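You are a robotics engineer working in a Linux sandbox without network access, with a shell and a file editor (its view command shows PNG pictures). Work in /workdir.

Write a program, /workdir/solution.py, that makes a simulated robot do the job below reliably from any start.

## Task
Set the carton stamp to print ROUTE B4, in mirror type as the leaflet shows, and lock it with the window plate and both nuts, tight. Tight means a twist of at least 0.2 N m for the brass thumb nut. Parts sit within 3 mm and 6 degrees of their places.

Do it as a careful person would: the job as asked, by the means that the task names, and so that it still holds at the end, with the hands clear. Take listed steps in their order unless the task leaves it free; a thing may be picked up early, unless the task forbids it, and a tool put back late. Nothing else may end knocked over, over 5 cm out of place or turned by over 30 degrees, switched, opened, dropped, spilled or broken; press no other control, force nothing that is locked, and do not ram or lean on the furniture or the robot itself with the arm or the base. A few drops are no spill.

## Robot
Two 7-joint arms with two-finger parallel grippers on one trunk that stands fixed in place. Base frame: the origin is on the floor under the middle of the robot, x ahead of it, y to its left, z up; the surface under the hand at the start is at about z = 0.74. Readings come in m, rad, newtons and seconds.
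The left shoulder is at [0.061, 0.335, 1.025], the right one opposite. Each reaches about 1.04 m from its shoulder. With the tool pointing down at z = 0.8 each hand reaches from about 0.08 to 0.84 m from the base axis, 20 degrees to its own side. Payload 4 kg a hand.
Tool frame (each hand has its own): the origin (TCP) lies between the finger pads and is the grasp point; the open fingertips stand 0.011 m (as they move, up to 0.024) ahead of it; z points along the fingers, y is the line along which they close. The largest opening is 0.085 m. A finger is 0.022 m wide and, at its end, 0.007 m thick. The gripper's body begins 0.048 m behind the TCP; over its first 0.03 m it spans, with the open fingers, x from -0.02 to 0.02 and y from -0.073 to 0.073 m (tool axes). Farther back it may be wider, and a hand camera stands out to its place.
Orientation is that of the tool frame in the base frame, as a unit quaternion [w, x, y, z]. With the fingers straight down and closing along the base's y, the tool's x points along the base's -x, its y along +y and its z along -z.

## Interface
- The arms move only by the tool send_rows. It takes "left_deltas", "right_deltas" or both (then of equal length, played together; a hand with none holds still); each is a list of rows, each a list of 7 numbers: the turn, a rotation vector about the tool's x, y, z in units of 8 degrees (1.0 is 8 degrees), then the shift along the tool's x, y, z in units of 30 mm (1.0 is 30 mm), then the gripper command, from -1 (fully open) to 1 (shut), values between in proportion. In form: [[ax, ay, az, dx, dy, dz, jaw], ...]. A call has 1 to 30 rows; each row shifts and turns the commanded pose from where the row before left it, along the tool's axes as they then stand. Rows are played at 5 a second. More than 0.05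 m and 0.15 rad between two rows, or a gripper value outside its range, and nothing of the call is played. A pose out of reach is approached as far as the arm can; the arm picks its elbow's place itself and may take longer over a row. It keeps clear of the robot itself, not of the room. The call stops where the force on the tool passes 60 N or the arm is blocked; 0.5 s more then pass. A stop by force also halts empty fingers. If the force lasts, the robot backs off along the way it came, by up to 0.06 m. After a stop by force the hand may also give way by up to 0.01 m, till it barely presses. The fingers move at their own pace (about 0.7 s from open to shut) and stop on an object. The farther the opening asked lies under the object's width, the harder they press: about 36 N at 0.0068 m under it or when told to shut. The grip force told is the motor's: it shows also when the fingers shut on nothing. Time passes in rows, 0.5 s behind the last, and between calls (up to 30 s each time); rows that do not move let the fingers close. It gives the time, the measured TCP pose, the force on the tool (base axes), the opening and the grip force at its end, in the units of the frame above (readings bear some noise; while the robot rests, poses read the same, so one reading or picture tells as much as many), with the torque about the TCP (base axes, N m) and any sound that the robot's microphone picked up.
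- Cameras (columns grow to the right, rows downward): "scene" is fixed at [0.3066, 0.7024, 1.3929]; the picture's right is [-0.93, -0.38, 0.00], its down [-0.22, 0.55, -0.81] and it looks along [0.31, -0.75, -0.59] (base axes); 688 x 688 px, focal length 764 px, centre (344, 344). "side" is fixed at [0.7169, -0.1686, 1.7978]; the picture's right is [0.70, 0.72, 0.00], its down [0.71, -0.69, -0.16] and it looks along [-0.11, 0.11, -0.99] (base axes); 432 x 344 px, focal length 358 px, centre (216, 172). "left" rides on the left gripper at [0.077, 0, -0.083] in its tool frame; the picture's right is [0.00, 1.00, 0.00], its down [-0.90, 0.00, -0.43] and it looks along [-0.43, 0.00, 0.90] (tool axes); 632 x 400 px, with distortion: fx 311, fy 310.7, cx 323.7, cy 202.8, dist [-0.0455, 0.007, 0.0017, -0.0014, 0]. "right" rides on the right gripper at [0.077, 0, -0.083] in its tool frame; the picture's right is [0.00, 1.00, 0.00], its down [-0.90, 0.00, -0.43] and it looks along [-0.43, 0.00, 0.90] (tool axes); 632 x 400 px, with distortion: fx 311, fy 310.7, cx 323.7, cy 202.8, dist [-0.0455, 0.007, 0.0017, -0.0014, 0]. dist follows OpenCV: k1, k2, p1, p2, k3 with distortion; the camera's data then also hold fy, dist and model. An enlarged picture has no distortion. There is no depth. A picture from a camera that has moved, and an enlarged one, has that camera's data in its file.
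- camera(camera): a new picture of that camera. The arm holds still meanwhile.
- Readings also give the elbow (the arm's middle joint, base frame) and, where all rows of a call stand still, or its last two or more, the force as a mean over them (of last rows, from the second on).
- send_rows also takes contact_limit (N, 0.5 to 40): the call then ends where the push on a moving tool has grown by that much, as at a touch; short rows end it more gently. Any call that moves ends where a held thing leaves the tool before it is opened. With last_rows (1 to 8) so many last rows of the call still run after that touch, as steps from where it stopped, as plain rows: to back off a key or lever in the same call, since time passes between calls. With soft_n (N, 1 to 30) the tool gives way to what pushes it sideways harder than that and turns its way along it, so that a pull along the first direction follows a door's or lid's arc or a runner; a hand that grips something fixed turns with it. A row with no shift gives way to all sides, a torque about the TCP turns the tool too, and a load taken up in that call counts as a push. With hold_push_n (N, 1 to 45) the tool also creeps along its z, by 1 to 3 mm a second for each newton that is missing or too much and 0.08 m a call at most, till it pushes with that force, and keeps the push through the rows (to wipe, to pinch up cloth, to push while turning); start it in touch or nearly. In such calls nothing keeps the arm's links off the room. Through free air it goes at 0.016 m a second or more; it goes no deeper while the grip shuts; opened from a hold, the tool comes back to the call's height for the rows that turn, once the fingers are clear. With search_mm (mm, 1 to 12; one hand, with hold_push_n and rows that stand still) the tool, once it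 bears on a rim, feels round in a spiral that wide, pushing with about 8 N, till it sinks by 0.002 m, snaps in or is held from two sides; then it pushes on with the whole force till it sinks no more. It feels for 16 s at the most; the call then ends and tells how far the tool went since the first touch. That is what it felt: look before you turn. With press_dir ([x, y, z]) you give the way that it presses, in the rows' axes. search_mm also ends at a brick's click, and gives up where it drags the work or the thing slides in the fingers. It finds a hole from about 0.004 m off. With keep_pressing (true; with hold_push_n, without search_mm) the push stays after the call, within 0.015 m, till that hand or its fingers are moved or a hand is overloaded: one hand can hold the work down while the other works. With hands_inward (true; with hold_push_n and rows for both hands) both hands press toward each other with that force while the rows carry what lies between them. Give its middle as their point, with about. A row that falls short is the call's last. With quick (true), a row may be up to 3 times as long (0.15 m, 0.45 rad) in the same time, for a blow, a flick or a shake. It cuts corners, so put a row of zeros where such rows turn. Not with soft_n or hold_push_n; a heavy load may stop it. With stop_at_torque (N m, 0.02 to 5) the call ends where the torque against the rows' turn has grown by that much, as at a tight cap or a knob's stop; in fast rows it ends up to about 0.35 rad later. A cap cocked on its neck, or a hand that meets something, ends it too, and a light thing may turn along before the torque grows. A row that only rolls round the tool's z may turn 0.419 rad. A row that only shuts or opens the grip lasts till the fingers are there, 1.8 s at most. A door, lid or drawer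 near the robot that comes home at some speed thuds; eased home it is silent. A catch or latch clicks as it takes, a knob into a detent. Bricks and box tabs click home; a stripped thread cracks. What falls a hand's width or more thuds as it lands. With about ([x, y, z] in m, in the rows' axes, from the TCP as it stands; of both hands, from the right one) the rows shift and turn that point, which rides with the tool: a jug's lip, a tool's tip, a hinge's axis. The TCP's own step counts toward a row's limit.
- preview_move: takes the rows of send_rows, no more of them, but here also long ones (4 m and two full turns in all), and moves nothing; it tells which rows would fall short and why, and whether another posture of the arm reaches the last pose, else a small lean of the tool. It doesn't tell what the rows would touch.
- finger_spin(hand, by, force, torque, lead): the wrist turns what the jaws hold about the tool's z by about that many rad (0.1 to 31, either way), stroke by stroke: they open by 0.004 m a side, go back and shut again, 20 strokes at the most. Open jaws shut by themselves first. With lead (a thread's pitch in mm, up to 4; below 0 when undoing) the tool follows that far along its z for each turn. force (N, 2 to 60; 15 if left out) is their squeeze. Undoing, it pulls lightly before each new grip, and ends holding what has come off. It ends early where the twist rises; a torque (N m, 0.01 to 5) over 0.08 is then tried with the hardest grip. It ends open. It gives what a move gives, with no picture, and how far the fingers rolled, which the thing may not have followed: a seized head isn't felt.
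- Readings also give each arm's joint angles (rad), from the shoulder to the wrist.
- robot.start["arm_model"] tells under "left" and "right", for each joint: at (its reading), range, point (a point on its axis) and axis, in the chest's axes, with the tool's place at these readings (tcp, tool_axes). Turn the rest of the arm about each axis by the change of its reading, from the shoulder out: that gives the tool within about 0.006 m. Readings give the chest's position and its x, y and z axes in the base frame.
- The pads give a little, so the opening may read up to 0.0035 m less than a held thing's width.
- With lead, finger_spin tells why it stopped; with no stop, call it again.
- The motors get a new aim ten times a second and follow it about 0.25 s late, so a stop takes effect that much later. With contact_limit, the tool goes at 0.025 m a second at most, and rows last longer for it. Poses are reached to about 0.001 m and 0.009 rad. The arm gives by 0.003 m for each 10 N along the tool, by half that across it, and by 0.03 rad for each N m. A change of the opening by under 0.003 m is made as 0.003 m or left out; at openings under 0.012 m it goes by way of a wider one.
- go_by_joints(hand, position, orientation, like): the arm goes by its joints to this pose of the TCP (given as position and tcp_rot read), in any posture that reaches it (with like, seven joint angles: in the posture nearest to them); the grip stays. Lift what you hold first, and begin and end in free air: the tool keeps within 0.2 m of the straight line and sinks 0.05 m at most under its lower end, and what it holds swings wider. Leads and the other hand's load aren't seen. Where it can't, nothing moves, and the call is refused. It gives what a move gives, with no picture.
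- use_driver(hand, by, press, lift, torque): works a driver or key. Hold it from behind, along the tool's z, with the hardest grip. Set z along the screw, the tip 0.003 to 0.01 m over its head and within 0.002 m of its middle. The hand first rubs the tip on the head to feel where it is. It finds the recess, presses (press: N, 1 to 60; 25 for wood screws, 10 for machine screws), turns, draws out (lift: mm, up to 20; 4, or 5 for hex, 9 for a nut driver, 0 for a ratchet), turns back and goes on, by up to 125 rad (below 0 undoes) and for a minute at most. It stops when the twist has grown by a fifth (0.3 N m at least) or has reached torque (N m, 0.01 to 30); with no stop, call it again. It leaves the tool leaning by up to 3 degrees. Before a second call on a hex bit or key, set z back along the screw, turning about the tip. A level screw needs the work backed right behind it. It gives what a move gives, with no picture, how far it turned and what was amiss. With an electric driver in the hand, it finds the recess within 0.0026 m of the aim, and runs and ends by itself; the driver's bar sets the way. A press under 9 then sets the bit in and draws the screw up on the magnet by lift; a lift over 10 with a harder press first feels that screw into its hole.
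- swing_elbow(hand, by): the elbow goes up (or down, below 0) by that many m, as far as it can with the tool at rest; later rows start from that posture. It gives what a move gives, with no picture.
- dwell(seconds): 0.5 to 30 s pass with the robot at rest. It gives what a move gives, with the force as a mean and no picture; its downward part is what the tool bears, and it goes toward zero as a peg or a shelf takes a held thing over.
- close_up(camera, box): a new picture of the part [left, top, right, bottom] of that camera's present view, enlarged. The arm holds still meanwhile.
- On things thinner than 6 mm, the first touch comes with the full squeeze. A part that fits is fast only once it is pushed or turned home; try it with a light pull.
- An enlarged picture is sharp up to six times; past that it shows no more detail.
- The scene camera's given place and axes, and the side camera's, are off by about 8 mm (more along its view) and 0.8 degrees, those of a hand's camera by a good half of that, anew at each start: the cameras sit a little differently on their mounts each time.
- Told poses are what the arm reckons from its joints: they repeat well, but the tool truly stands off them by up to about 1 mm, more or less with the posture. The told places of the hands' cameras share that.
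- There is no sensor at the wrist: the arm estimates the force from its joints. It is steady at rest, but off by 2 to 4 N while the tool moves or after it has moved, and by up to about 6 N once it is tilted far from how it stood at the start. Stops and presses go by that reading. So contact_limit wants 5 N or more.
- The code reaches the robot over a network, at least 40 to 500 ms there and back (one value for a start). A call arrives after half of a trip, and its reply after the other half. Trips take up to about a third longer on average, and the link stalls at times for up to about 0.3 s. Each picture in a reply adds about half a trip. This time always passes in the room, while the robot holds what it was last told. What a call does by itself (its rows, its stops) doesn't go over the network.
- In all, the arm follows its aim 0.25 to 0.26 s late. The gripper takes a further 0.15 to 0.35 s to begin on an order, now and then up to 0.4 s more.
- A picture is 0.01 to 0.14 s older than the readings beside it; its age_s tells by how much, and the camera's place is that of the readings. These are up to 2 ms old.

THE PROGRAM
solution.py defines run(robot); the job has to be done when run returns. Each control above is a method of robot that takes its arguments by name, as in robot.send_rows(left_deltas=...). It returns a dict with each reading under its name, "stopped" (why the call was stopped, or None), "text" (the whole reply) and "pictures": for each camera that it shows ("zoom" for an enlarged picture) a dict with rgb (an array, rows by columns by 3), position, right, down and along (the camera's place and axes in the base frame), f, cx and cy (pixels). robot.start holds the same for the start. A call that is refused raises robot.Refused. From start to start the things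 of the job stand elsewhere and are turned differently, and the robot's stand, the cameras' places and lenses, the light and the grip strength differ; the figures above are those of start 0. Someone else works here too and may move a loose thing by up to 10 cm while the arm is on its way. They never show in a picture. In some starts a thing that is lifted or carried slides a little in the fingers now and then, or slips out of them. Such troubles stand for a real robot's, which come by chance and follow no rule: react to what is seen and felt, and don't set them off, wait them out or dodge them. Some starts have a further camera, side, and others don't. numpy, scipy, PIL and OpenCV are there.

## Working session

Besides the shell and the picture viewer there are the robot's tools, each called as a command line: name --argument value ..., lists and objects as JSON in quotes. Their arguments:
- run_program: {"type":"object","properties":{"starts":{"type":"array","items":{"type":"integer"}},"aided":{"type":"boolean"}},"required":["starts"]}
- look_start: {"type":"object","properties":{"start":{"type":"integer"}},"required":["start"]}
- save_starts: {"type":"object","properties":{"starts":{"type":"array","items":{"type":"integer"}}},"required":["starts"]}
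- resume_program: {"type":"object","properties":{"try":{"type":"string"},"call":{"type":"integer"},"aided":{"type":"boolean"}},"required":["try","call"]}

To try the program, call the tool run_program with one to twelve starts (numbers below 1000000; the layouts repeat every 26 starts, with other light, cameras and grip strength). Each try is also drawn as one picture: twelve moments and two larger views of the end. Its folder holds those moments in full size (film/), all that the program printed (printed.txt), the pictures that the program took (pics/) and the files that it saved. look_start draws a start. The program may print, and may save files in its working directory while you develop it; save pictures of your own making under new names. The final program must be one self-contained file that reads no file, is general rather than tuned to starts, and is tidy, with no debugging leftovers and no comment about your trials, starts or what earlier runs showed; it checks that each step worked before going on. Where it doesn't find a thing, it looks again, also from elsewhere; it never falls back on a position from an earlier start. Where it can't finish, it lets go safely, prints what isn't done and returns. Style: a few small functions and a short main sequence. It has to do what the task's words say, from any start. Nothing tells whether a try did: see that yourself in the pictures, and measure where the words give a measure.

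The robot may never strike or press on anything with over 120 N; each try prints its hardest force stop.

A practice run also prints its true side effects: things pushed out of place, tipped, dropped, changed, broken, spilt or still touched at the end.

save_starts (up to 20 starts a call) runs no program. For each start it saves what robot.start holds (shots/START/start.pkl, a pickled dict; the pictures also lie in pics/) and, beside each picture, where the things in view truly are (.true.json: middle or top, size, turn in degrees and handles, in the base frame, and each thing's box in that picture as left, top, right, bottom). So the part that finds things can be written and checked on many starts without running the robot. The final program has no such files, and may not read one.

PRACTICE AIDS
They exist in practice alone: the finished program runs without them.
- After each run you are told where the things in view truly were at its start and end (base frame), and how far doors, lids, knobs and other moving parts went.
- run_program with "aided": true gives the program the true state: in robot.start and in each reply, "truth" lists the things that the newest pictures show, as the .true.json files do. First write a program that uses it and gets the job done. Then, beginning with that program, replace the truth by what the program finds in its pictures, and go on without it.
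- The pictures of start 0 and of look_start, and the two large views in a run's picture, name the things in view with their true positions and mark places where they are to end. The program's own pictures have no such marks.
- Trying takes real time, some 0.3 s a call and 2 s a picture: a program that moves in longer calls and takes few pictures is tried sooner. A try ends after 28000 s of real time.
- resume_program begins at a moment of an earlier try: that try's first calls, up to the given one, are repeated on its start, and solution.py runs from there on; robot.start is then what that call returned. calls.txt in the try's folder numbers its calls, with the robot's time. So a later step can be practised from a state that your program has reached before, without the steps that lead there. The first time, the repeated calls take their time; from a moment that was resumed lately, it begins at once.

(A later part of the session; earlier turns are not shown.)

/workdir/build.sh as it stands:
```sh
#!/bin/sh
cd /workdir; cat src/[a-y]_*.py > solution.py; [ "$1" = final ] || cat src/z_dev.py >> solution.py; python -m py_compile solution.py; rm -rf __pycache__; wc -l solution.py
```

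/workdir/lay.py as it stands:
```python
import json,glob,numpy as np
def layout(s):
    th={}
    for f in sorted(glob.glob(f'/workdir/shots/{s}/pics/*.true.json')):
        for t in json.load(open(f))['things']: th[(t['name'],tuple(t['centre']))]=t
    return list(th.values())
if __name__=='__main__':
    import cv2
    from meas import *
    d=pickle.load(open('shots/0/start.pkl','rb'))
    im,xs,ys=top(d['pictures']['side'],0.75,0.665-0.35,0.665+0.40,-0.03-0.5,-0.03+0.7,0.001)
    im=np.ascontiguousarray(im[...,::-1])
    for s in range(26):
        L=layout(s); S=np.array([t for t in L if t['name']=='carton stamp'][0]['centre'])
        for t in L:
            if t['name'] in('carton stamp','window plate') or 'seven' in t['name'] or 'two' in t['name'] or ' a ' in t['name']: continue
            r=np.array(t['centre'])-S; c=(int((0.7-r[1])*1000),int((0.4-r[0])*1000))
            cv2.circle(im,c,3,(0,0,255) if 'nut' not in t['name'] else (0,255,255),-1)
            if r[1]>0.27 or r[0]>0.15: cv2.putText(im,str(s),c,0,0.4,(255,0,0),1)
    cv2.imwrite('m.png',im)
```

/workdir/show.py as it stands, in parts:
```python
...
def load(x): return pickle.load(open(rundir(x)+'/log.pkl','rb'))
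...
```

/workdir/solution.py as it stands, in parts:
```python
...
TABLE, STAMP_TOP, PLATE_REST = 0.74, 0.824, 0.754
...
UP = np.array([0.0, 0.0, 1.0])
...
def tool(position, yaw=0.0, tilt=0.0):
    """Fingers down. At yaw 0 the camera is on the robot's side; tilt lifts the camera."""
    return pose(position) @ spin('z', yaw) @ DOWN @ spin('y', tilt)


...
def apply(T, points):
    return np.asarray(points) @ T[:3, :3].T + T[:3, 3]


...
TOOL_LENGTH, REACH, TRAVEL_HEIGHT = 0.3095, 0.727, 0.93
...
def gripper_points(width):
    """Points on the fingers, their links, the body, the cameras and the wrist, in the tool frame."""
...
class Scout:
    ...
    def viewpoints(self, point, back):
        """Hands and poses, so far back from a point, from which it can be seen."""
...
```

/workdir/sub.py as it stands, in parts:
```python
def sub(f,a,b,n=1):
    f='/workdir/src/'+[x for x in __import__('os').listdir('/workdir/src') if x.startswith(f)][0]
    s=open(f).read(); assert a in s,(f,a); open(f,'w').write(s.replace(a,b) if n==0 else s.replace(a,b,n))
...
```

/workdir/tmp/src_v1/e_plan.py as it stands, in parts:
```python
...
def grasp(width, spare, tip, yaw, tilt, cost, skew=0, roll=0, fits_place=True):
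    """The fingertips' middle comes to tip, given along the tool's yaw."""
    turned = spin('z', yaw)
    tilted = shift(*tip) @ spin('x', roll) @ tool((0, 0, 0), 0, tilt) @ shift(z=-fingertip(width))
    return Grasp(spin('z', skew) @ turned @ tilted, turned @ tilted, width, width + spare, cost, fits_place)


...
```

```bash
cd /workdir; cat src/f_job.py; cat src/z_dev.py
```

```text
# ---------------------------------------------------------------- looking about

SURVEY = [((0.67, 0.17, 1.06), 25), ((0.53, 0.10, 1.04), 15)]
FURTHER_SURVEY = [((0.62, 0.02, 1.04), 25), ((0.72, 0.30, 1.04), 30), ((0.50, 0.30, 1.02), 10)]
CALIBRATION = [((0, 0.03, 0.08), 270, 0), ((0, 0.07, 0.16), 180, 20), ((0, -0.05, 0.10), 180, 15),
               ((0, 0.0, 0.07), 90, 0), ((-0.01, 0.03, 0.16), 90, -10), ((-0.02, 0.04, 0.08), 30, 0)]
FIND = {'block': find_block, 'nut': find_nut}


class Scout:
    """Moves the hands' cameras about and keeps the bench up to date."""

    def __init__(self, robot):
        self.bench, self.hands = Bench(), [Hand(robot, 'left'), Hand(robot, 'right')]

    def go(self, hand, T, opening=0.085):
        """Takes an empty hand there, with the other one out of the way."""
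        self.hands[hand is self.hands[0]].park()
        if gap(hand.at, T)[0] > 0.01:
            hand.rise()
        hand.grip(opening)
        hand.travel(T)

    def overviews(self, hands, *rounds):
        for poses, hand in itertools.product(rounds, hands):
            for position, tilt in poses:
                self.go(hand, tool(np.multiply(position, (1, hand.side, 1)), 180, tilt))
                yield hand, hand.look()

    def viewpoints(self, point, back):
        """Hands and poses, so far back from a point, from which it can be seen."""
        solids, options = self.bench.solids(self.bench.stamp), []
        for hand, yaw in itertools.product(self.hands, range(0, 360, 30)):
            T = hand.lean(shift(*point[:2]) @ spin('z', yaw) @ tool((-back, 0, TRAVEL_HEIGHT)))
            clear = clearances(apply(T, gripper_points(0.085)), solids).min() > 0.02
            if clear and hand.reaches(T) and self.bench.in_sight(point, (T @ MOUNT)[:3, 3]):
                options.append((hand, T))
        return options

    def measure_stamp(self, hand):
        """Each arm measures the stamp for itself, and on it the mount of its camera."""
        for _, view in self.overviews([hand], SURVEY, FURTHER_SURVEY):
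            score, stamp = find_stamp(view, shift(0.65, 0, STAMP_TOP) @ spin('z', -90), 0.3, range(-40, 41, 4))
            if score > 0.7:
                hand.white, views = hand.white * np.median(view.rgb.reshape(-1, 3), 0), []
                for offset, yaw, tilt in CALIBRATION:
                    hand.move(tool(stamp[:3, 3] + np.multiply(offset, (1, hand.side, 1)), yaw * hand.side, tilt))
                    views.append(hand.look(stamp[:3, 3], 0.11))
                if measured := calibrate(views, stamp):
                    hand.stamp, hand.correction = measured
                    return hand.stamp
        raise Failed('the stamp is not in sight')

    def get_ready(self):
        bench = self.bench
        for hand in self.hands:
            bench.stamp = self.measure_stamp(hand)
            for _, view in self.overviews([hand], SURVEY):
                score, leaflet = find_leaflet(view, hand.stamp)
                if score > bench.leaflet_score:
                    bench.leaflet_score, bench.leaflet = score, leaflet
                near = hand.stamp @ shift(z=PLATE_REST - STAMP_TOP)
                if bench.rest is None and (plate := find_plate(view, near, 0.3, range(-45, 46, 3))):
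                    bench.rest = plate.pose
                    bench.note(plate)
                self.scan(hand, view)

    def scan(self, hand, view):
        """Notes the blocks and nuts that stand in a view and are not known yet, each from an enlarged picture."""
        bench = self.bench
        for kind, find in FIND.items():
            for point in spots(view, kind):
                new = all(norm(point[:2] - thing.pose[:2, 3]) > 0.012 for thing in bench.things)
                if new and bench.in_sight(point + 0.006 * UP, view.pose[:3, 3]):
                    if thing := find(hand.look(point), point):
                        bench.note(thing)

    def inspect(self, point, kind):
        """Makes out from three sides how a stray thing lies, and notes it."""
        triples = itertools.combinations(self.viewpoints(point + 0.01 * UP, 0.09), 3)
        triples = [triple for triple in triples if triple[0][0] is triple[2][0]]
        half, views = 0.17 if kind == 'plate' else 0.04, []
        for hand, T in max(triples, key=spread, default=()):
            self.go(hand, T)
            views.append(hand.look(point, half + 0.015))
        thing = views and find_stray([self.bench.portrait(view, point, half, kind) for view in views], kind, point)
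        if thing and kind == 'block' and not thing.fallen:
            thing = next(filter(None, (find_block(view, thing.pose[:3, 3]) for view in views)), None)
        if thing:
            self.bench.note(thing)

    def locate(self, name, goal):
        """The thing of this name that is nearest to the goal, or a fallen block that may be it."""
        bench, kind, inspected = self.bench, kind_of(name), []
        hands = self.hands[::-1] if bench.trail and bench.trail[-1][1] < 0 else self.hands
        looks, strays = self.overviews(hands, SURVEY, FURTHER_SURVEY), []
        while not (known := bench.named(name) or bench.named(kind)):
            if strays:
                point = strays.pop()
                if all(norm(point - other) > 0.02 for other in inspected):
                    inspected.append(point)
                    self.inspect(point, kind)
            elif look := next(looks, None):
                self.scan(*look)
                strays = bench.strays(look[1], kind)
                note('strays', name, strays)
            else:
                raise Failed(f'{name} is not in sight')
        return min(known, key=lambda thing: gap(thing.pose, goal)[0])

    def find_front(self, block):
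        """An O looks the same upside down; only its front bears a label."""
        options = []
        for face in (block.pose, block.pose @ spin('z', 180)):
            label = apply(face, (0, -0.012, 0.018))
            options += [(unit((T @ MOUNT)[:3, 3] - label) @ face[:3, 1] + T[2, 2], hand, T, face)
                        for hand, T in self.viewpoints(label, 0.04)]
        for _, hand, T, face in sorted(options, key=lambda option: option[0])[:5]:
            self.go(hand, T)
            block.pose = face
            if not self.look_again(hand, block):
                return
            contrast = label_contrast(hand.look(block.middle), block.pose)
            note('label', contrast)
            if not 0.2 < contrast < 0.35:
                block.pose, block.front_known = block.pose @ spin('z', 180 * (contrast < 0.3)), True
                return
        raise Failed('the label of the O cannot be made out')

    def look_again(self, hand, thing):
        """Tells whether the thing is still where it was, and brings its pose up to date."""
        view = hand.look()
        if thing.kind == 'plate':
            seen = find_plate(view, thing.pose, 0.02, range(-10, 11, 2))
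        else:
            seen = FIND[thing.kind](hand.look(thing.middle), thing.pose[:3, 3], 0.6)
        there = False
        if seen and seen.name == thing.name:
            turns = {'nut': range(360), 'O': (0, 180)}.get(thing.name, [0])
            now = min((seen.pose @ spin('z', turn) for turn in turns), key=lambda T: gap(T, thing.pose)[1])
            note('seen', thing.name, gap(now, thing.pose))
            thing.pose, there = now, gap(now, thing.pose)[1] < 15
        if not there:
            note('gone', thing.name)
            self.bench.miss(thing)
        self.scan(hand, view)
        return there


def spread(viewpoints):
    return min(gap(A, B)[1] for (_, A), (_, B) in itertools.combinations(viewpoints, 2))


# ---------------------------------------------------------------- handling

PECKS = sorted(grid(ruler(0.002, 0.001), ruler(0.002, 0.001)).reshape(-1, 3), key=norm)[:21]


def lower(load, rim, pecks=PECKS):
    """Lowers the held thing to its goal; where it meets the rim above that, it tries again a little aside."""
    hand, target = load.hand, load.goal @ inv(load.inside)
    # Fingers that reach below the thing land first, and the thing may have slid down between them.
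    slack = 0.0065 + np.clip(STAMP_TOP - apply(target, gripper_points(load.grasp.width))[:, 2].min(), 0, 0.012) * (load.goal[2, 3] > STAMP_TOP)
    hand.travel(shift(z=rim + 0.012) @ target)
    for index, peck in enumerate(pecks):
        target = load.goal @ pose(peck) @ inv(load.inside)
        if index:
            hand.move(shift(z=rim + 0.008) @ target, 0.01)
        hand.feel_to(shift(z=-0.014) @ target)
        height = hand.at[2, 3] - target[2, 3]
        note('touch', peck[:2] * 1000, (hand.at - target)[:3, 3] * 1000, slack * 1000)
        if height < -0.008:
            break
        if height < slack:
            return
    raise Failed(f'{load.thing.name} does not go into its place')


def set_down(load):
    with contextlib.suppress(Failed):
        lower(load, 0.008, PECKS[:1])
    load.hand.release()


def over_stud(load, z):
    return pose((*load.goal[:2, 3], z), rotvec(load.goal @ load.grasp.holding))


class Job(Scout):
    """The steps of the job."""

    def __init__(self, robot):
        super().__init__(robot)
        self.spare = {}

    def pick(self, thing, places):
        """One try at taking a thing; gives the load, or None if the plan has to be made anew."""
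        bench = self.bench
        if thing.name == 'O' and not thing.front_known:
            return self.find_front(thing)
        load = bench.plan(self.hands, thing, places)
        hand, grasp, hover = load.hand, load.grasp, shift(z=0.11)
        self.go(hand, eased(hover @ thing.pose @ grasp.closing, 0.3), grasp.opening)
        there = thing.fallen or self.look_again(hand, thing)
        load.origin, target = thing.pose, thing.pose @ grasp.closing
        bench.tried.append(target)
        if not there or bench.pose_cost(hand, target, grasp, bench.solids(hand.stamp, thing)) == np.inf:
            note('no longer fits', there)
            return None
        hand.move(hover @ target)
        hand.move(shift(z=0.04) @ target, 0.02)
        if not hand.feel_to(target, 10):
            hand.move(shift(z=0.0007) @ hand.at)
        if hand.at[2, 3] < target[2, 3] + 0.003:
            hand.grip(0)
        note('gripped', thing.name, hand.width, (hand.at - target)[:3, 3] * 1000)
        if abs(hand.width - grasp.width + 0.0005) > (0.002 if load.final else 0.005):
            hand.release()
            bench.miss(thing)
            return None
        # The pads centre and square the thing; along them it stays as it stood.
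        off = inv(hand.at) @ target
        load.inside = pose(off[:3, 3] * (1, 0, 1), rotvec(off) * (0, 1, 0)) @ inv(grasp.holding)
        hand.load = load
        return load

    def bring(self, name, places, put):
        """Fetches a thing and has put() set it into one of its places; starts over where that goes wrong."""
        patience, reason = 20, f'{name} could not be taken'
        while patience > 0:
            load = None
            try:
                load = self.pick(self.locate(name, places(self.hands[0])[0]), places)
                if load and load.final:
                    put(load)
                    load.thing.placed, self.bench.tried = True, []
                    return load
                if load:
                    set_down(load)
                    load.thing.pose = load.goal
                    if load.thing.fallen:
                        self.bench.miss(load.thing)
            except Lost:
                note('LOST', name, load.hand.at[:3, 3])
                self.spare = self.spare or {spare.name: spare.pose for spare in self.bench.things
                                            if spare.name in set(GLYPHS) - set(TEXT)}
                self.bench.miss(load.thing, load.hand.at[:3, 3])
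                load.hand.release()
            except Failed as trouble:
                note('FAILED', str(trouble))
                patience, reason = patience - 4, trouble
                self.let_go()
            patience -= 1
        raise Failed(reason)

    def let_go(self):
        """Puts what is held back where it was taken, and lifts the hands."""
        for hand in self.hands:
            if load := hand.load:
                load.goal = load.thing.pose = load.origin
                with contextlib.suppress(Lost):
                    set_down(load)
                self.bench.miss(load.thing)
            hand.release()

    def feel_height(self, hand, T, opening):
        """How far above the origin of the tool pose T the fingertips meet something."""
        target = T @ shift(z=-fingertip(opening))
        self.go(hand, shift(z=0.025) @ target, opening)
        hand.feel_to(shift(z=-0.006) @ target)
        height = hand.at[2, 3] - target[2, 3]
        hand.rise()
        note('height', height * 1000)
        return height

    def set_type(self, index):
        def put(load):
            lower(load, POCKET_DEPTH)
            load.hand.release()
            top = load.goal @ shift(z=0.0348)
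            for hand, T in [(load.hand, load.hand.aim)] + self.viewpoints(top[:3, 3] + 0.004 * UP, 0.0)[::4]:
                self.go(hand, T)
                view = hand.look(top[:3, 3])
                score, name, seen = match(view, top, FACES, 0.0005, orange, 0.003, (0, 180))
                note('set', score, name, gap(seen, top))
                if score > 0.6 and name == TEXT[index] and (name == 'O' or gap(seen, top)[1] < 90):
                    load.thing.pose = load.goal
                    return
            raise Lost

        self.bring(TEXT[index], lambda hand: [hand.stamp @ shift((3 - index) * POCKET_PITCH, 0, -POCKET_DEPTH)], put)

    def lay_plate(self):
        def put(load):
            # The fingertips land on the stamp first; from there the studs guide the plate down.
            lower(load, 0.024)
            load.hand.release()
            load.thing.pose = load.goal
            options = [(hand, hand.stamp @ shift(z=NUT_SEAT) @ spin('z', yaw) @ DOWN)
                       for hand in self.hands for yaw in (0, 180)]
            hand, T = min(options, key=lambda option: option[0].strain(option[1]))
            if not any(abs(self.feel_height(hand, T, 0.028)) < 0.0035 for _ in range(2)):
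                raise Lost

        self.bring('plate', lambda hand: [hand.stamp @ shift(z=PLATE_SEAT)], put)

    def turn_nut(self, load, by, torque):
        """Turns a nut on its stud, from the height at which it was last seen; gives the twist that stopped it."""
        hand, nut = load.hand, load.thing
        if not hand.load:
            self.go(hand, over_stud(load, nut.pose[2, 3] + 0.0045 + fingertip(0.0255)), 0.037)
        hand.load = None
        rolled, twist = hand.spin(by, torque)
        note('spin', by, rolled, twist, hand.width, hand.at[2, 3] * 1000 - 800)
        nut.pose = follow_nut(hand.look(nut.middle), nut.pose)
        return twist

    def run_down(self, load):
        """Sets a nut on its stud and turns it till it meets the plate; takes it off again if it does not."""
        hand, nut = load.hand, load.thing
        lower(load, 0, PECKS[:1])
        nut.pose = load.goal
        for _ in range(7):
            twist = self.turn_nut(load, 12.5, 0.06)
            if hand.width < 0.02:
                raise Lost
            if twist and nut.pose[2, 3] < STAMP_TOP + NUT_SEAT + 0.0025:
                return
        for _ in range(5):
            self.turn_nut(load, -12.5, 1)
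            if hand.jaw == 1:
                hand.load = load
                break
        raise Failed('a nut does not run down its stud')

    def start_nut(self, side):
        def studs(hand):
            return [hand.stamp @ shift(STUD_X * side, 0, STUD_TOP) @ spin('z', yaw) for yaw in range(0, 360, 30)]

        return self.bring('nut', studs, self.run_down)

    def lock(self):
        """One nut alone would tip the plate, so the first is eased off till the second is down too."""
        first = self.start_nut(1)
        self.turn_nut(first, -5.5, 1)
        second = self.start_nut(-1)
        for _ in range(3):
            twists = [self.turn_nut(load, 12.5, TIGHT) for load in (second, first, second)]
            heights = [self.feel_height(load.hand, over_stud(load, STAMP_TOP + NUT_SEAT + 0.013), 0)
                       for load in (second, first)]
            if min(twists) > 0.25 and max(heights) < 0.0022:
                return
            if heights[0] < heights[1]:
                first, second = second, first
            self.turn_nut(first, -8, 1)
        raise Failed('the nuts do not come tight with the plate level')

    def tidy_up(self):
        """Puts back any spare type that a falling thing has knocked."""
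        for name, home in self.spare.items():
            for thing in self.bench.named(name):
                self.bench.miss(thing)
            distance, angle = gap(self.locate(name, home).pose, home)
            if distance > 0.03 or angle > 20:
                self.bring(name, lambda hand: [home], set_down)


def run(robot):
    job = Job(robot)
    steps = {'finding the stamp and the parts': job.get_ready}
    steps.update({f'setting the {name}': functools.partial(job.set_type, index) for index, name in enumerate(TEXT)})
    steps.update({'laying the plate': job.lay_plate, 'tightening the nuts': job.lock, 'tidying up': job.tidy_up})
    try:
        for step in list(steps):
            steps[step]()
            del steps[step]
        print('The stamp is set to ROUTE B4 and locked.')
    except (Failed, robot.Refused) as trouble:
        print(f'Stopped: {trouble}. Not done: {", ".join(steps)}.')
    for hand in job.hands:
        with contextlib.suppress(Failed, robot.Refused):
            job.let_go()
            hand.park()


import pickle, traceback, time as _time
_LOG = []
_F = open('dev.txt', 'w')
_R = {'t': 0, 'n': 0, 'truth': None}
def _fmt(x):
    if isinstance(x, (float, np.floating)): return '%.4g' % x
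    if isinstance(x, np.ndarray): return np.array2string(x, precision=3 if abs(x).max() < 1 and len(x) == 3 and x[2] > 0.7 else 1, suppress_small=True)
    if isinstance(x, (tuple, list)): return '(' + ' '.join(map(_fmt, x)) + ')'
    return str(x).replace('stopped in ', '')[:90]
def note(*a):
    _F.write('#%d t%.0f ' % (_R['n'], _R['t']) + ' '.join(map(_fmt, a)) + '\n'); _F.flush()
    _LOG.append(('note', _R['n'], a))
class _Spy:
    def __init__(self, robot): self._r = robot; self.start = robot.start; self.Refused = robot.Refused
    def __getattr__(self, name):
        f = getattr(self._r, name)
        def g(**k):
            r = f(**k); _R['n'] += 1; _R['t'] = r.get('t', _R['t'])
            _LOG.append((name, _R['n'], {a: b for a, b in k.items()}, {a: b for a, b in r.items() if a != 'pictures'}, {c: {a: b for a, b in p.items() if a != 'rgb'} for c, p in r.get('pictures', {}).items()}))
            if 'pictures' in r and 'zoom' in r['pictures']: _PICS[_R['n']] = cv2.imencode('.png', r['pictures']['zoom']['rgb'])[1]
            s = r.get('stopped')
            if s and 'changed by as much' not in s and 'sank' not in s and 'twist' not in s: note('STOP', name, s)
            return r
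        return g
_PICS = {}
DROP = {}
_play = Hand.play
_D = {'rng': None, 'load': None, 'left': None, 'done': {}}
def _dropping(self, way, **options):
    load = self.load
    if load is not None and DROP and not options and load.final and self.aim[2, 3] + way[-1][2, 3] > 1.68:
        name = load.thing.name
        if _D['load'] is not load:
            _D['load'], _D['left'] = load, None
            if _D['done'].get(name, 0) < DROP.get(name, 0):
                _D['done'][name] = _D['done'].get(name, 0) + 1
                _D['left'] = _D['rng'].integers(3, 10 + max(int(gap(load.origin, load.goal)[0] / 0.035), int(gap(load.origin, load.goal)[1] / 7)))
        if _D['left'] is not None:
            if _D['left'] < len(way) or way[-1][2, 3] < self.aim[2, 3] - 0.01:
                k = max(1, min(int(_D['left']), len(way) - 1)); _D['left'] = None; self.load = None
                _play(self, way[:k]); self.jaw = 1 - 2 * (self.width + 0.012) / 0.085; _play(self, (way[k:] + way[-1:] * 4)[:4]); self.jaw = 1
                note('INJECTED', name); raise Lost
            _D['left'] -= len(way)
    return _play(self, way, **options)
Hand.play = _dropping
_run = run
_Job = Job
class Job(_Job):
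    def __init__(self, robot):
        _Job.__init__(self, robot); _R['job'] = self
def run(robot):
    _D['rng'] = np.random.default_rng(int(abs(robot.start['left_position'][0]) * 1e6))
    try:
        _run(_Spy(robot))
    except Exception:
        note('CRASH'); _F.write(traceback.format_exc()); _F.flush(); print(traceback.format_exc()[-300:])
    finally:
        j = _R['job']
        pickle.dump(dict(log=_LOG, pics=_PICS, cal={h.name: (h.white, h.correction, h.stamp) for h in j.hands}), open('log.pkl', 'wb'))
```

```bash
cd /workdir; cat p1.py; echo ------; cat p2.py; echo -----; cat t20.py; echo ----; cat sub.py; echo ----; cat show.py calls.py; ls runs | tail -20
```

```text
import sys,time,builtins
builtins.note=lambda *a: LOG.append(a)
LOG=[]
from solution import *
from lay import layout
import pickle
N={'letter r':'R','letter o':'O','letter u':'U','letter t':'T','letter e':'E','letter b':'B','figure four':'4','figure seven':'7','figure two':'2','letter a':'A','brass':'nut','window':'plate'}
class R: pass
def setup(s):
    r=R(); r.start=pickle.load(open(f'shots/{s}/start.pkl','rb')); hands=[Hand(r,'left'),Hand(r,'right')]; b=Bench(); L=layout(s)
    for t in L:
        c=t['centre']
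        if t['name']=='carton stamp': b.stamp=shift(c[0],c[1],STAMP_TOP)@spin('z',t['yaw'])
        if t['name']=='leaflet': b.leaflet=shift(c[0],c[1],TABLE)@spin('z',t['yaw'])@shift(y=-0.07)
        for k,v in N.items():
            if t['name'].startswith(k): b.things.append(Thing(v,shift(c[0],c[1],t['foot_top_z'][0])@spin('z',t['yaw'])))
    for n,d in (('7',(-0.03,-0.26,-95)),('2',(0.01,0.2,-96)),('A',(0.09,0.2,-88))):
        if not b.named(n): b.things.append(Thing(n,shift(b.stamp[0,3]+d[0],b.stamp[1,3]+d[1],TABLE)@spin('z',d[2])))
    b.rest=b.named('plate')[0].pose
    if b.leaflet is None: b.leaflet=b.stamp@shift(0,0.18,TABLE-STAMP_TOP)
    for h in hands: h.stamp=b.stamp
    return hands,b
if __name__=='__main__':
  for s in sys.argv[1:]:
    hands,b=setup(s); out=[]; t0=time.time()
    steps=[(c,[b.stamp@shift((3-i)*POCKET_PITCH,0,-0.01)]) for i,c in enumerate(TEXT)]+[('plate',[b.stamp@shift(z=0.002)])]+[('nut',[b.stamp@shift(STUD_X*k,0,STUD_TOP)@spin('z',y) for y in range(0,360,30)]) for k in(1,-1)]
    for name,goals in steps:
        if not b.named(name): out.append(name+'?'); continue
        th=min(b.named(name),key=lambda t:gap(t.pose,goals[0])[0])
        for k in range(3):
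            try: l=b.plan(hands,th,lambda h:goals)
            except Failed: out.append(name+'!!FAIL'); break
            a=LOG[-1]; ex=''
            if name=='plate':
                P=apply(l.hand.lean(th.pose@l.grasp.closing),gripper_points(0.046)[:360]); side=apply(inv(th.pose),P)[:,1]>0
                ex=' z%.0f/%.0f'%tuple((P[m,2].min()-TABLE)*1000 for m in(side,~side))
            if a[4]>2.5 or not l.final: out.append('%s%s%s%.0f/%.0f%s'%(name[0],'' if l.final else '>',l.hand.name[0],a[4],a[6],ex))
            th.pose=l.goal
            if l.final: th.placed=True; break
    print(s,' '.join(out),'%.0fs'%(time.time()-t0),flush=True)
------
import builtins,sys,time
from t20 import *
LOG=[]; builtins.note=lambda *a: LOG.append(a)
from lay import layout
import pickle
exec(open('p1.py').read().split("import pickle\n")[1].split("if __name__")[0])
def sample(rng,s,kind):
    hands,b=setup(s); k=rng.integers(0,7) if kind=='block' else 7
    for i,c in enumerate(TEXT[:k]):
        for t in b.named(c): t.pose=b.stamp@shift((3-i)*POCKET_PITCH,0,-0.01); t.placed=True
    if kind=='nut':
        t=b.named('plate')[0]; t.pose=b.stamp@shift(z=0.002); t.placed=True
    name=TEXT[k] if kind=='block' else kind
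    old=b.named(name)
    if not old: return None
    old=old[0]; b.forget(old); 
    while True:
        p=old.pose[:2,3]+(b.stamp[:2,3]-old.pose[:2,3])*rng.random()**2+rng.normal(0,0.06,2)
        lie={'block':[spin('y',90)]*5+[spin('x',104),spin('x',0)],'nut':[spin('x',0)]*5+[spin('x',90)],'plate':[spin('x',0)]}[kind]; lie=lie[rng.integers(len(lie))]
        T=on_table(kind,shift(*p)@spin('z',rng.uniform(0,360) if kind!='plate' else rng.normal(-90,20))@lie); th=Thing(kind,T,slant(T)>1)
        pts=np.vstack([np.linspace(c[:,None],c[None],12).reshape(-1,3) for c in th.corners])
        if clearances(pts,b.solids(b.stamp)).min()>0.0002 and p[0]>0.38: break
    if not th.fallen: th.name=name
    b.things.append(th)
    goals={'block':[b.stamp@shift((3-k)*POCKET_PITCH,0,-0.01)],'plate':[b.stamp@shift(z=0.002)],'nut':[b.stamp@shift(STUD_X,0,STUD_TOP)@spin('z',y) for y in range(0,360,30)]}[kind]
    return hands,b,th,goals,clearances(pts,b.solids(b.stamp,th)).min()
if __name__=='__main__':
    kind=sys.argv[1]; n=0; bad=[]; costs=[]; t0=time.time()
    for seed in range(int(sys.argv[2]),int(sys.argv[3])):
        rng=np.random.default_rng(seed); c=sample(rng,seed%26,kind)
        if not c: continue
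        hands,b,th,goals,room=c; n+=1
        try: l=b.plan(hands,th,lambda h:goals); costs.append(LOG[-1][4])
        except Failed: print(seed,'FAIL',(apply(inv(b.stamp),th.middle)*1000).round(),'slant %.0f room %.0f'%(slant(th.pose),room*1000),flush=True); bad.append(seed)
    print(kind,n,len(bad),np.percentile(costs,(10,50,90)).round(1),'%.1fs each'%((time.time()-t0)/n))
-----
import builtins; builtins.note=lambda *a: print(*a)
import os,sys
src=''.join(open('/workdir/src/'+f).read() for f in sorted(os.listdir('/workdir/src')) if f[0]<'z'); exec(src)
from show import load,pic
def view(d,n):
    e,p=pic(d,n); h=e[2]['camera']; w,c,s=d['cal'][h][:3]; return View(p,w,c)
----
def sub(f,a,b,n=1):
    f='/workdir/src/'+[x for x in __import__('os').listdir('/workdir/src') if x.startswith(f)][0]
    s=open(f).read(); assert a in s,(f,a); open(f,'w').write(s.replace(a,b) if n==0 else s.replace(a,b,n))
def between(f,a,b,new):
    f='/workdir/src/'+[x for x in __import__('os').listdir('/workdir/src') if x.startswith(f)][0]
    s=open(f).read(); i=s.index(a); j=s.index(b,i) if b else len(s); open(f,'w').write(s[:i]+new+s[j:])
----
import pickle,sys,glob,cv2,numpy as np
from data import sheet,bgr
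def rundir(x):
    g=sorted(glob.glob(f'/workdir/runs/{x}*')) if '_' in x else sorted(glob.glob(f'/workdir/runs/*_start{x}'))
    g=[a for a in g if '_' not in x or a.endswith(x)] or g
    return g[-1]
def load(x): return pickle.load(open(rundir(x)+'/log.pkl','rb'))
def pic(d,n):
    e=[e for e in d['log'] if e[0]!='note' and e[1]==n][0]
    p=dict(e[4]['zoom']); p['rgb']=cv2.imdecode(d['pics'][n],1); return e,p
if __name__=='__main__':
    d=load(sys.argv[1]); cols=int(sys.argv[2]); W=int(sys.argv[3]); ims=[]
    for n in map(int,sys.argv[4:]):
        e,p=pic(d,n); x=bgr(p['rgb'],1.4)[::-1,::-1]; k=min(W/x.shape[1],W/x.shape[0])
        x=cv2.resize(x,None,fx=k,fy=k,interpolation=cv2.INTER_AREA); cv2.putText(x,str(n),(4,16),0,0.55,(0,255,255),1); ims.append(x)
    sheet(ims,cols)
import sys
from show import *
d=load(sys.argv[1]); a,b=int(sys.argv[2]),int(sys.argv[3])
np.set_printoptions(precision=3,suppress=True,linewidth=200)
for e in d['log']:
    if e[0]!='note' and a<=e[1]<=b and e[0]!='close_up':
        k=e[2]; h='left' if 'left_deltas' in k or k.get('hand')=='left' else 'right'; r=e[3]
        rows=k.get(h+'_deltas',[])
        print(e[1],e[0],h,len(rows),'L',np.array(r['left_position']),'R',np.array(r['right_position']),'w %.3f'%r[h+'_grip_width'],'F',np.round(r[h+'_ft_force']),'q',np.round(r[h+'_joint angles'],1),(r.get('stopped') or '')[:60])
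        if len(sys.argv)>4: print('   ',r['text'][:int(sys.argv[4])].replace('\n',' '))
012_start11
012_start12
012_start16
012_start24
012_start3
012_start7
013_start0
014_start0
014_start1
014_start2
014_start3
014_start4
014_start5
015_start1
016_start2
016_start3
017_start6
017_start8
017_start9
018_start8
```

```bash
cd /workdir; ls -la runs/018_start8 | head; head -c 1500 runs/018_start8/dev.txt; cat runs/018_start8/printed.txt | tail -5
sed -i 's/^from solution import \*/from t20 import *\nbuiltins.note=lambda *a: LOG.append(a)/; s/gripper_points(0.046)\[:360\]/gripper_points(0.046)[:468]/' p1.py
(python p1.py $(seq 0 12) > a.txt 2>&1 &) ; python p1.py $(seq 13 25) > b.txt 2>&1; sleep 5; cat a.txt b.txt
```

```text
total 1972
drwxr-xr-x  4 agent agent   4096 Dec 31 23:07 .
drwxr-xr-x 33 agent agent   4096 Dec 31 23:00 ..
-rw-r--r--  1 agent agent   5409 Jan  1  1970 calls.txt
drwxr-xr-x  2 agent agent   4096 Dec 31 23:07 film
-rw-r--r--  1 agent agent 899473 Jan  1  1970 film.png
drwxr-xr-x  2 agent agent   4096 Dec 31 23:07 pics
-rw-r--r--  1 agent agent    308 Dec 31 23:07 printed.txt
-rw-r--r--  1 agent agent    762 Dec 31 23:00 solution.py
-rw-r--r--  1 agent agent 287636 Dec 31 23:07 x_left.png
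[ WARN:0@385.992] global loadsave.cpp:1063 imwrite_ Unsupported depth image for selected encoder is fallbacked to CV_8U.
[0.7333, -0.0926, 0.7764] [-0.5, -1.6, 2.7] [0.29, -0.11, 0.21]
[0.7333, -0.0927, 0.7762] [0.6, -2.4, 4.5] [0.33, 0.01, 0.22]
[0.7336, -0.093, 0.7752] [0.4, -3.0, 5.4] [0.42, 0.01, 0.22]
0 Tl4/6 Er5/18 pr4/14 z11/1 3s
1 U>r7/12 Tl3/6 4>r7/6 pl8/22 z15/1 nr3/0 6s
2 Rl4/6 Or7/0 pl3/11 z11/4 3s
3 R>l6/0 Or3/18 Bl3/30 pr3/10 z11/2 3s
4 Or4/18 Tl3/6 4>r6/0 pl8/22 z15/1 nr4/0 nl9/0 4s
5 4r3/12 pl4/14 z11/1 3s
6 Ur4/18 pr3/10 z11/2 2s
7 Or3/0 Ur3/6 Tl3/18 4r4/18 pr11/28 z15/1 4s
8 Rl3/18 Ul4/18 Tl3/12 Er4/12 pl3/11 z11/4 3s
9 R>l8/18 Or3/6 Ur5/18 pr3/10 z11/2 3s
10 O>r11/0 Ur4/18 T>l8/6 Er5/12 pl4/14 z11/1 6s
11 E>r11/24 Bl3/0 pl3/11 z11/4 3s
12 T>l14/30 4r3/12 pl4/14 z11/1 3s
13 Bl3/0 4r5/12 pl4/14 z11/1 3s
14 Ul6/0 pr4/14 z11/1 3s
15 4>r7/12 pl4/14 z11/1 3s
16 Tl3/6 El3/6 4l3/24 pl3/11 z11/4 3s
17 O>l7/6 4>r7/12 pl8/22 z15/1 nr4/0 4s
18 Or4/6 Ur4/12 Tl5/12 Bl3/6 pl4/14 z11/1 3s
19 Er3/0 B>l8/18 4r3/12 pl3/14 z11/1 3s
20 Ur5/18 T>l7/0 Er4/18 Bl3/6 pl3/11 z11/4 5s
21 Er3/12 Bl4/0 pr3/10 z11/2 3s
22 U>r6/0 E>r10/0 Bl5/0 4r5/12 pl4/14 z11/1 5s
23 Rl4/12 T>r8/0 4r3/0 pr4/14 z11/1 4s
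24 Er4/0 4>r13/24 pl4/14 z11/1 n>r6/0 4s
25 R>l8/18 Ur3/6 4r4/18 pr4/14 z11/1 4shead: cannot open 'runs/018_start8/dev.txt' for reading: No such file or directory
```

```bash
cd /workdir; python - <<'E'
from sub import *
sub('f','def viewpoints(self, point, back):','def viewpoints(self, point, back, height=TRAVEL_HEIGHT):')
sub('f','tool((-back, 0, TRAVEL_HEIGHT))','tool((-back, 0, height))')
sub('f','''        triples = itertools.combinations(self.viewpoints(point + 0.01 * UP, 0.09), 3)
        triples = [triple for triple in triples if triple[0][0] is triple[2][0]]
        half, views = 0.17 if kind == 'plate' else 0.04, []
''','''        half, height = (0.2, 1.04) if kind == 'plate' else (0.04, TRAVEL_HEIGHT)
        triples = itertools.combinations(self.viewpoints(point + 0.01 * UP, 0.09, height), 3)
        triples, views = [triple for triple in triples if triple[0][0] is triple[2][0]], []
''')
sub('f','''    # Fingers that reach below the thing land first, and the thing may have slid down between them.
    slack = 0.0065 + np.clip(STAMP_TOP - apply(target, gripper_points(load.grasp.width))[:, 2].min(), 0, 0.012) * (load.goal[2, 3] > STAMP_TOP)
''','''    # The thing may have slid down between the fingers, and fingers that reach below it land first.
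    slack, tips = 0.0065, apply(target, gripper_points(load.grasp.width))[:, 2].min()
    if load.goal[2, 3] > STAMP_TOP:
        slack += np.clip(STAMP_TOP - tips, 0, 0.012)
''')
E
./build.sh; echo "
DROP = dict(plate=1,nut=1,U=1)" >> solution.py
```

```text
1376 solution.py
```

run_program --starts '[10,14,15,17]' --aided true

```text
start 10: the program ran to its end; ended at 2577 s after 865 calls; force stops 0; side effects: none; picture: runs/019_start10/film.png
truly, at the start (base frame, m): letter r block middle [0.671, 0.306, 0.758], turned -130.0 degrees; letter o block middle [0.728, -0.081, 0.758], turned -107.0 degrees; letter u block middle [0.573, -0.07, 0.758], turned 106.0 degrees; letter t block middle [0.739, 0.034, 0.758], turned 56.0 degrees; letter e block middle [0.624, -0.364, 0.758], turned -172.0 degrees; letter b block middle [0.533, 0.046, 0.758], turned 163.0 degrees; figure four block middle [0.499, -0.12, 0.758], turned 64.0 degrees; window plate middle [0.795, 0.02, 0.757], turned -90.0 degrees; brass thumb nut middle [0.522, -0.013, 0.746], turned 41.0 degrees; brass thumb nut middle [0.532, 0.152, 0.746], turned 26.0 degrees; figure seven block middle [0.635, -0.24, 0.758], turned -95.0 degrees; carton stamp middle [0.665, 0.02, 0.795], turned -90.0 degrees; figure two block middle [0.675, 0.22, 0.758], turned -96.0 degrees
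truly, at the end (base frame, m): letter r block middle [0.664, -0.042, 0.832], turned -91.0 degrees; letter o block middle [0.665, -0.021, 0.832], turned -90.0 degrees; letter u block middle [0.665, 0.0, 0.832], turned -90.0 degrees; letter t block middle [0.665, 0.021, 0.832], turned -90.0 degrees; letter e block middle [0.665, 0.042, 0.832], turned -91.0 degrees; letter b block middle [0.665, 0.063, 0.832], turned -89.0 degrees; figure four block middle [0.665, 0.084, 0.832], turned -90.0 degrees; window plate middle [0.664, 0.021, 0.829], turned -90.0 degrees; brass thumb nut middle [0.665, 0.133, 0.838], turned -73.0 degrees; brass thumb nut middle [0.665, -0.091, 0.838], turned 46.0 degrees; black thumb nut middle [0.575, 0.532, 0.746], turned 90.0 degrees; black thumb nut middle [0.575, 0.59, 0.746], turned 90.0 degrees; figure seven block middle [0.635, -0.24, 0.758], turned -95.0 degrees; black thumb nut middle [0.633, 0.532, 0.746], turned 90.0 degrees; black thumb nut middle [0.633, 0.59, 0.746], turned 90.0 degrees; figure two block middle [0.675, 0.22, 0.758], turned -96.0 degrees
The stamp is set to ROUTE B4 and locked.

start 14: the program ran to its end; ended at 1415 s after 463 calls; force stops 0; side effects: none; picture: runs/019_start14/film.png
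truly, at the start (base frame, m): letter r block middle [0.68, 0.26, 0.758], turned 76.0 degrees; letter o block middle [0.475, -0.044, 0.758], turned 32.0 degrees; letter u block middle [0.739, 0.122, 0.758], turned 179.0 degrees; letter t block middle [0.561, -0.118, 0.758], turned -180.0 degrees; letter e block middle [0.602, -0.087, 0.758], turned -31.0 degrees; letter b block middle [0.565, 0.23, 0.758], turned 31.0 degrees; figure four block middle [0.474, -0.161, 0.758], turned 57.0 degrees; window plate middle [0.795, -0.03, 0.757], turned -90.0 degrees; brass thumb nut middle [0.56, 0.162, 0.746], turned -54.0 degrees; brass thumb nut middle [0.478, 0.049, 0.746], turned -138.0 degrees; figure two block middle [0.675, 0.17, 0.758], turned -96.0 degrees; carton stamp middle [0.665, -0.03, 0.795], turned -90.0 degrees; letter a block middle [0.755, 0.17, 0.758], turned -88.0 degrees; black thumb nut middle [0.575, 0.482, 0.746], turned 90.0 degrees; figure seven block middle [0.635, -0.29, 0.758], turned -95.0 degrees; arch post middle [0.77, 0.408, 0.817], turned 90.0 degrees
truly, at the end (base frame, m): letter r block middle [0.664, -0.093, 0.832], turned -90.0 degrees; letter o block middle [0.664, -0.072, 0.832], turned -90.0 degrees; letter u block middle [0.665, -0.051, 0.832], turned -90.0 degrees; letter t block middle [0.665, -0.03, 0.832], turned -90.0 degrees; letter e block middle [0.665, -0.009, 0.832], turned -90.0 degrees; letter b block middle [0.665, 0.012, 0.832], turned -90.0 degrees; figure four block middle [0.665, 0.033, 0.832], turned -90.0 degrees; window plate middle [0.664, -0.031, 0.829], turned -90.0 degrees; brass thumb nut middle [0.665, -0.142, 0.838], turned -71.0 degrees; brass thumb nut middle [0.665, 0.082, 0.838], turned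 -143.0 degrees; black thumb nut middle [0.575, 0.482, 0.746], turned 90.0 degrees; black thumb nut middle [0.575, 0.54, 0.746], turned 90.0 degrees; figure seven block middle [0.635, -0.29, 0.758], turned -95.0 degrees; black thumb nut middle [0.633, 0.482, 0.746], turned 90.0 degrees; black thumb nut middle [0.633, 0.54, 0.746], turned 90.0 degrees; arch beam middle [0.697, 0.453, 0.748], turned -90.0 degrees
The stamp is set to ROUTE B4 and locked.

start 15: the program ran to its end; ended at 788 s after 348 calls; force stops 0; side effects: none; picture: runs/019_start15/film.png
truly, at the start (base frame, m): letter r block middle [0.734, 0.339, 0.758], turned -124.0 degrees; letter o block middle [0.678, -0.234, 0.758], turned -180.0 degrees; letter u block middle [0.609, -0.385, 0.758], turned -40.0 degrees; letter t block middle [0.568, -0.043, 0.758], turned -150.0 degrees; letter e block middle [0.579, -0.137, 0.758], turned 141.0 degrees; letter b block middle [0.494, -0.053, 0.758], turned 142.0 degrees; figure four block middle [0.747, -0.175, 0.758], turned 18.0 degrees; window plate middle [0.795, 0.02, 0.757], turned -90.0 degrees; brass thumb nut middle [0.509, -0.119, 0.746], turned -81.0 degrees; brass thumb nut middle [0.604, 0.307, 0.746], turned -55.0 degrees; carton stamp middle [0.665, 0.02, 0.795], turned -90.0 degrees; figure two block middle [0.675, 0.22, 0.758], turned -96.0 degrees; figure seven block middle [0.635, -0.24, 0.758], turned -95.0 degrees
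truly, at the end (base frame, m): letter r block middle [0.666, -0.042, 0.832], turned -90.0 degrees; letter o block middle [0.666, -0.022, 0.832], turned -90.0 degrees; letter u block middle [0.665, 0.0, 0.832], turned -90.0 degrees; letter t block middle [0.665, 0.021, 0.832], turned -90.0 degrees; letter e block middle [0.666, 0.042, 0.832], turned -90.0 degrees; letter b block middle [0.665, 0.062, 0.832], turned -90.0 degrees; figure four block middle [0.665, 0.083, 0.832], turned -90.0 degrees; window plate middle [0.732, 0.021, 0.747], turned -90.0 degrees; brass thumb nut middle [0.509, -0.119, 0.746], turned -81.0 degrees; brass thumb nut middle [0.604, 0.307, 0.746], turned -55.0 degrees; black thumb nut middle [0.575, 0.532, 0.746], turned 90.0 degrees; black thumb nut middle [0.575, 0.59, 0.746], turned 90.0 degrees; figure seven block middle [0.635, -0.24, 0.758], turned -95.0 degrees; black thumb nut middle [0.633, 0.532, 0.746], turned 90.0 degrees; black thumb nut middle [0.633, 0.59, 0.746], turned 90.0 degrees; figure two block middle [0.675, 0.22, 0.758], turned -96.0 degrees
Stopped: no hand can get at plate. Not done: laying the plate, tightening the nuts, tidying up.

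start 17: the program ran to its end; ended at 3129 s after 733 calls; force stops 0; side effects: none; picture: runs/019_start17/film.png
truly, at the start (base frame, m): letter r block middle [0.609, 0.206, 0.758], turned -74.0 degrees; letter o block middle [0.784, 0.11, 0.758], turned -88.0 degrees; letter u block middle [0.578, 0.15, 0.758], turned 162.0 degrees; letter t block middle [0.629, 0.32, 0.758], turned 2.0 degrees; letter e block middle [0.641, 0.101, 0.758], turned 163.0 degrees; letter b block middle [0.537, 0.232, 0.758], turned 69.0 degrees; figure four block middle [0.745, -0.178, 0.758], turned -88.0 degrees; window plate middle [0.845, 0.07, 0.757], turned -90.0 degrees; brass thumb nut middle [0.617, -0.141, 0.746], turned 150.0 degrees; brass thumb nut middle [0.591, 0.052, 0.746], turned -15.0 degrees; figure seven block middle [0.685, -0.19, 0.758], turned -95.0 degrees; carton stamp middle [0.715, 0.07, 0.795], turned -90.0 degrees; figure two block middle [0.725, 0.27, 0.758], turned -96.0 degrees
truly, at the end (base frame, m): letter r block middle [0.714, 0.007, 0.832], turned -90.0 degrees; letter o block middle [0.715, 0.028, 0.832], turned -90.0 degrees; letter u block middle [0.715, 0.05, 0.832], turned -90.0 degrees; letter t block middle [0.715, 0.071, 0.832], turned -90.0 degrees; letter e block middle [0.715, 0.092, 0.832], turned -90.0 degrees; letter b block middle [0.715, 0.113, 0.832], turned -90.0 degrees; figure four block middle [0.715, 0.134, 0.832], turned -90.0 degrees; window plate middle [0.714, 0.069, 0.829], turned -90.0 degrees; brass thumb nut middle [0.714, 0.182, 0.839], turned -172.0 degrees; brass thumb nut middle [0.715, -0.042, 0.838], turned 23.0 degrees; black thumb nut middle [0.625, 0.582, 0.746],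 turned 90.0 degrees; figure two block middle [0.725, 0.27, 0.758], turned -96.0 degrees; black thumb nut middle [0.625, 0.64, 0.746], turned 90.0 degrees; black thumb nut middle [0.683, 0.582, 0.746], turned 90.0 degrees; figure seven block middle [0.685, -0.19, 0.758], turned -95.0 degrees; black thumb nut middle [0.683, 0.64, 0.746], turned 90.0 degrees
Stopped: a nut does not run down its stud. Not done: tightening the nuts, tidying up.
```

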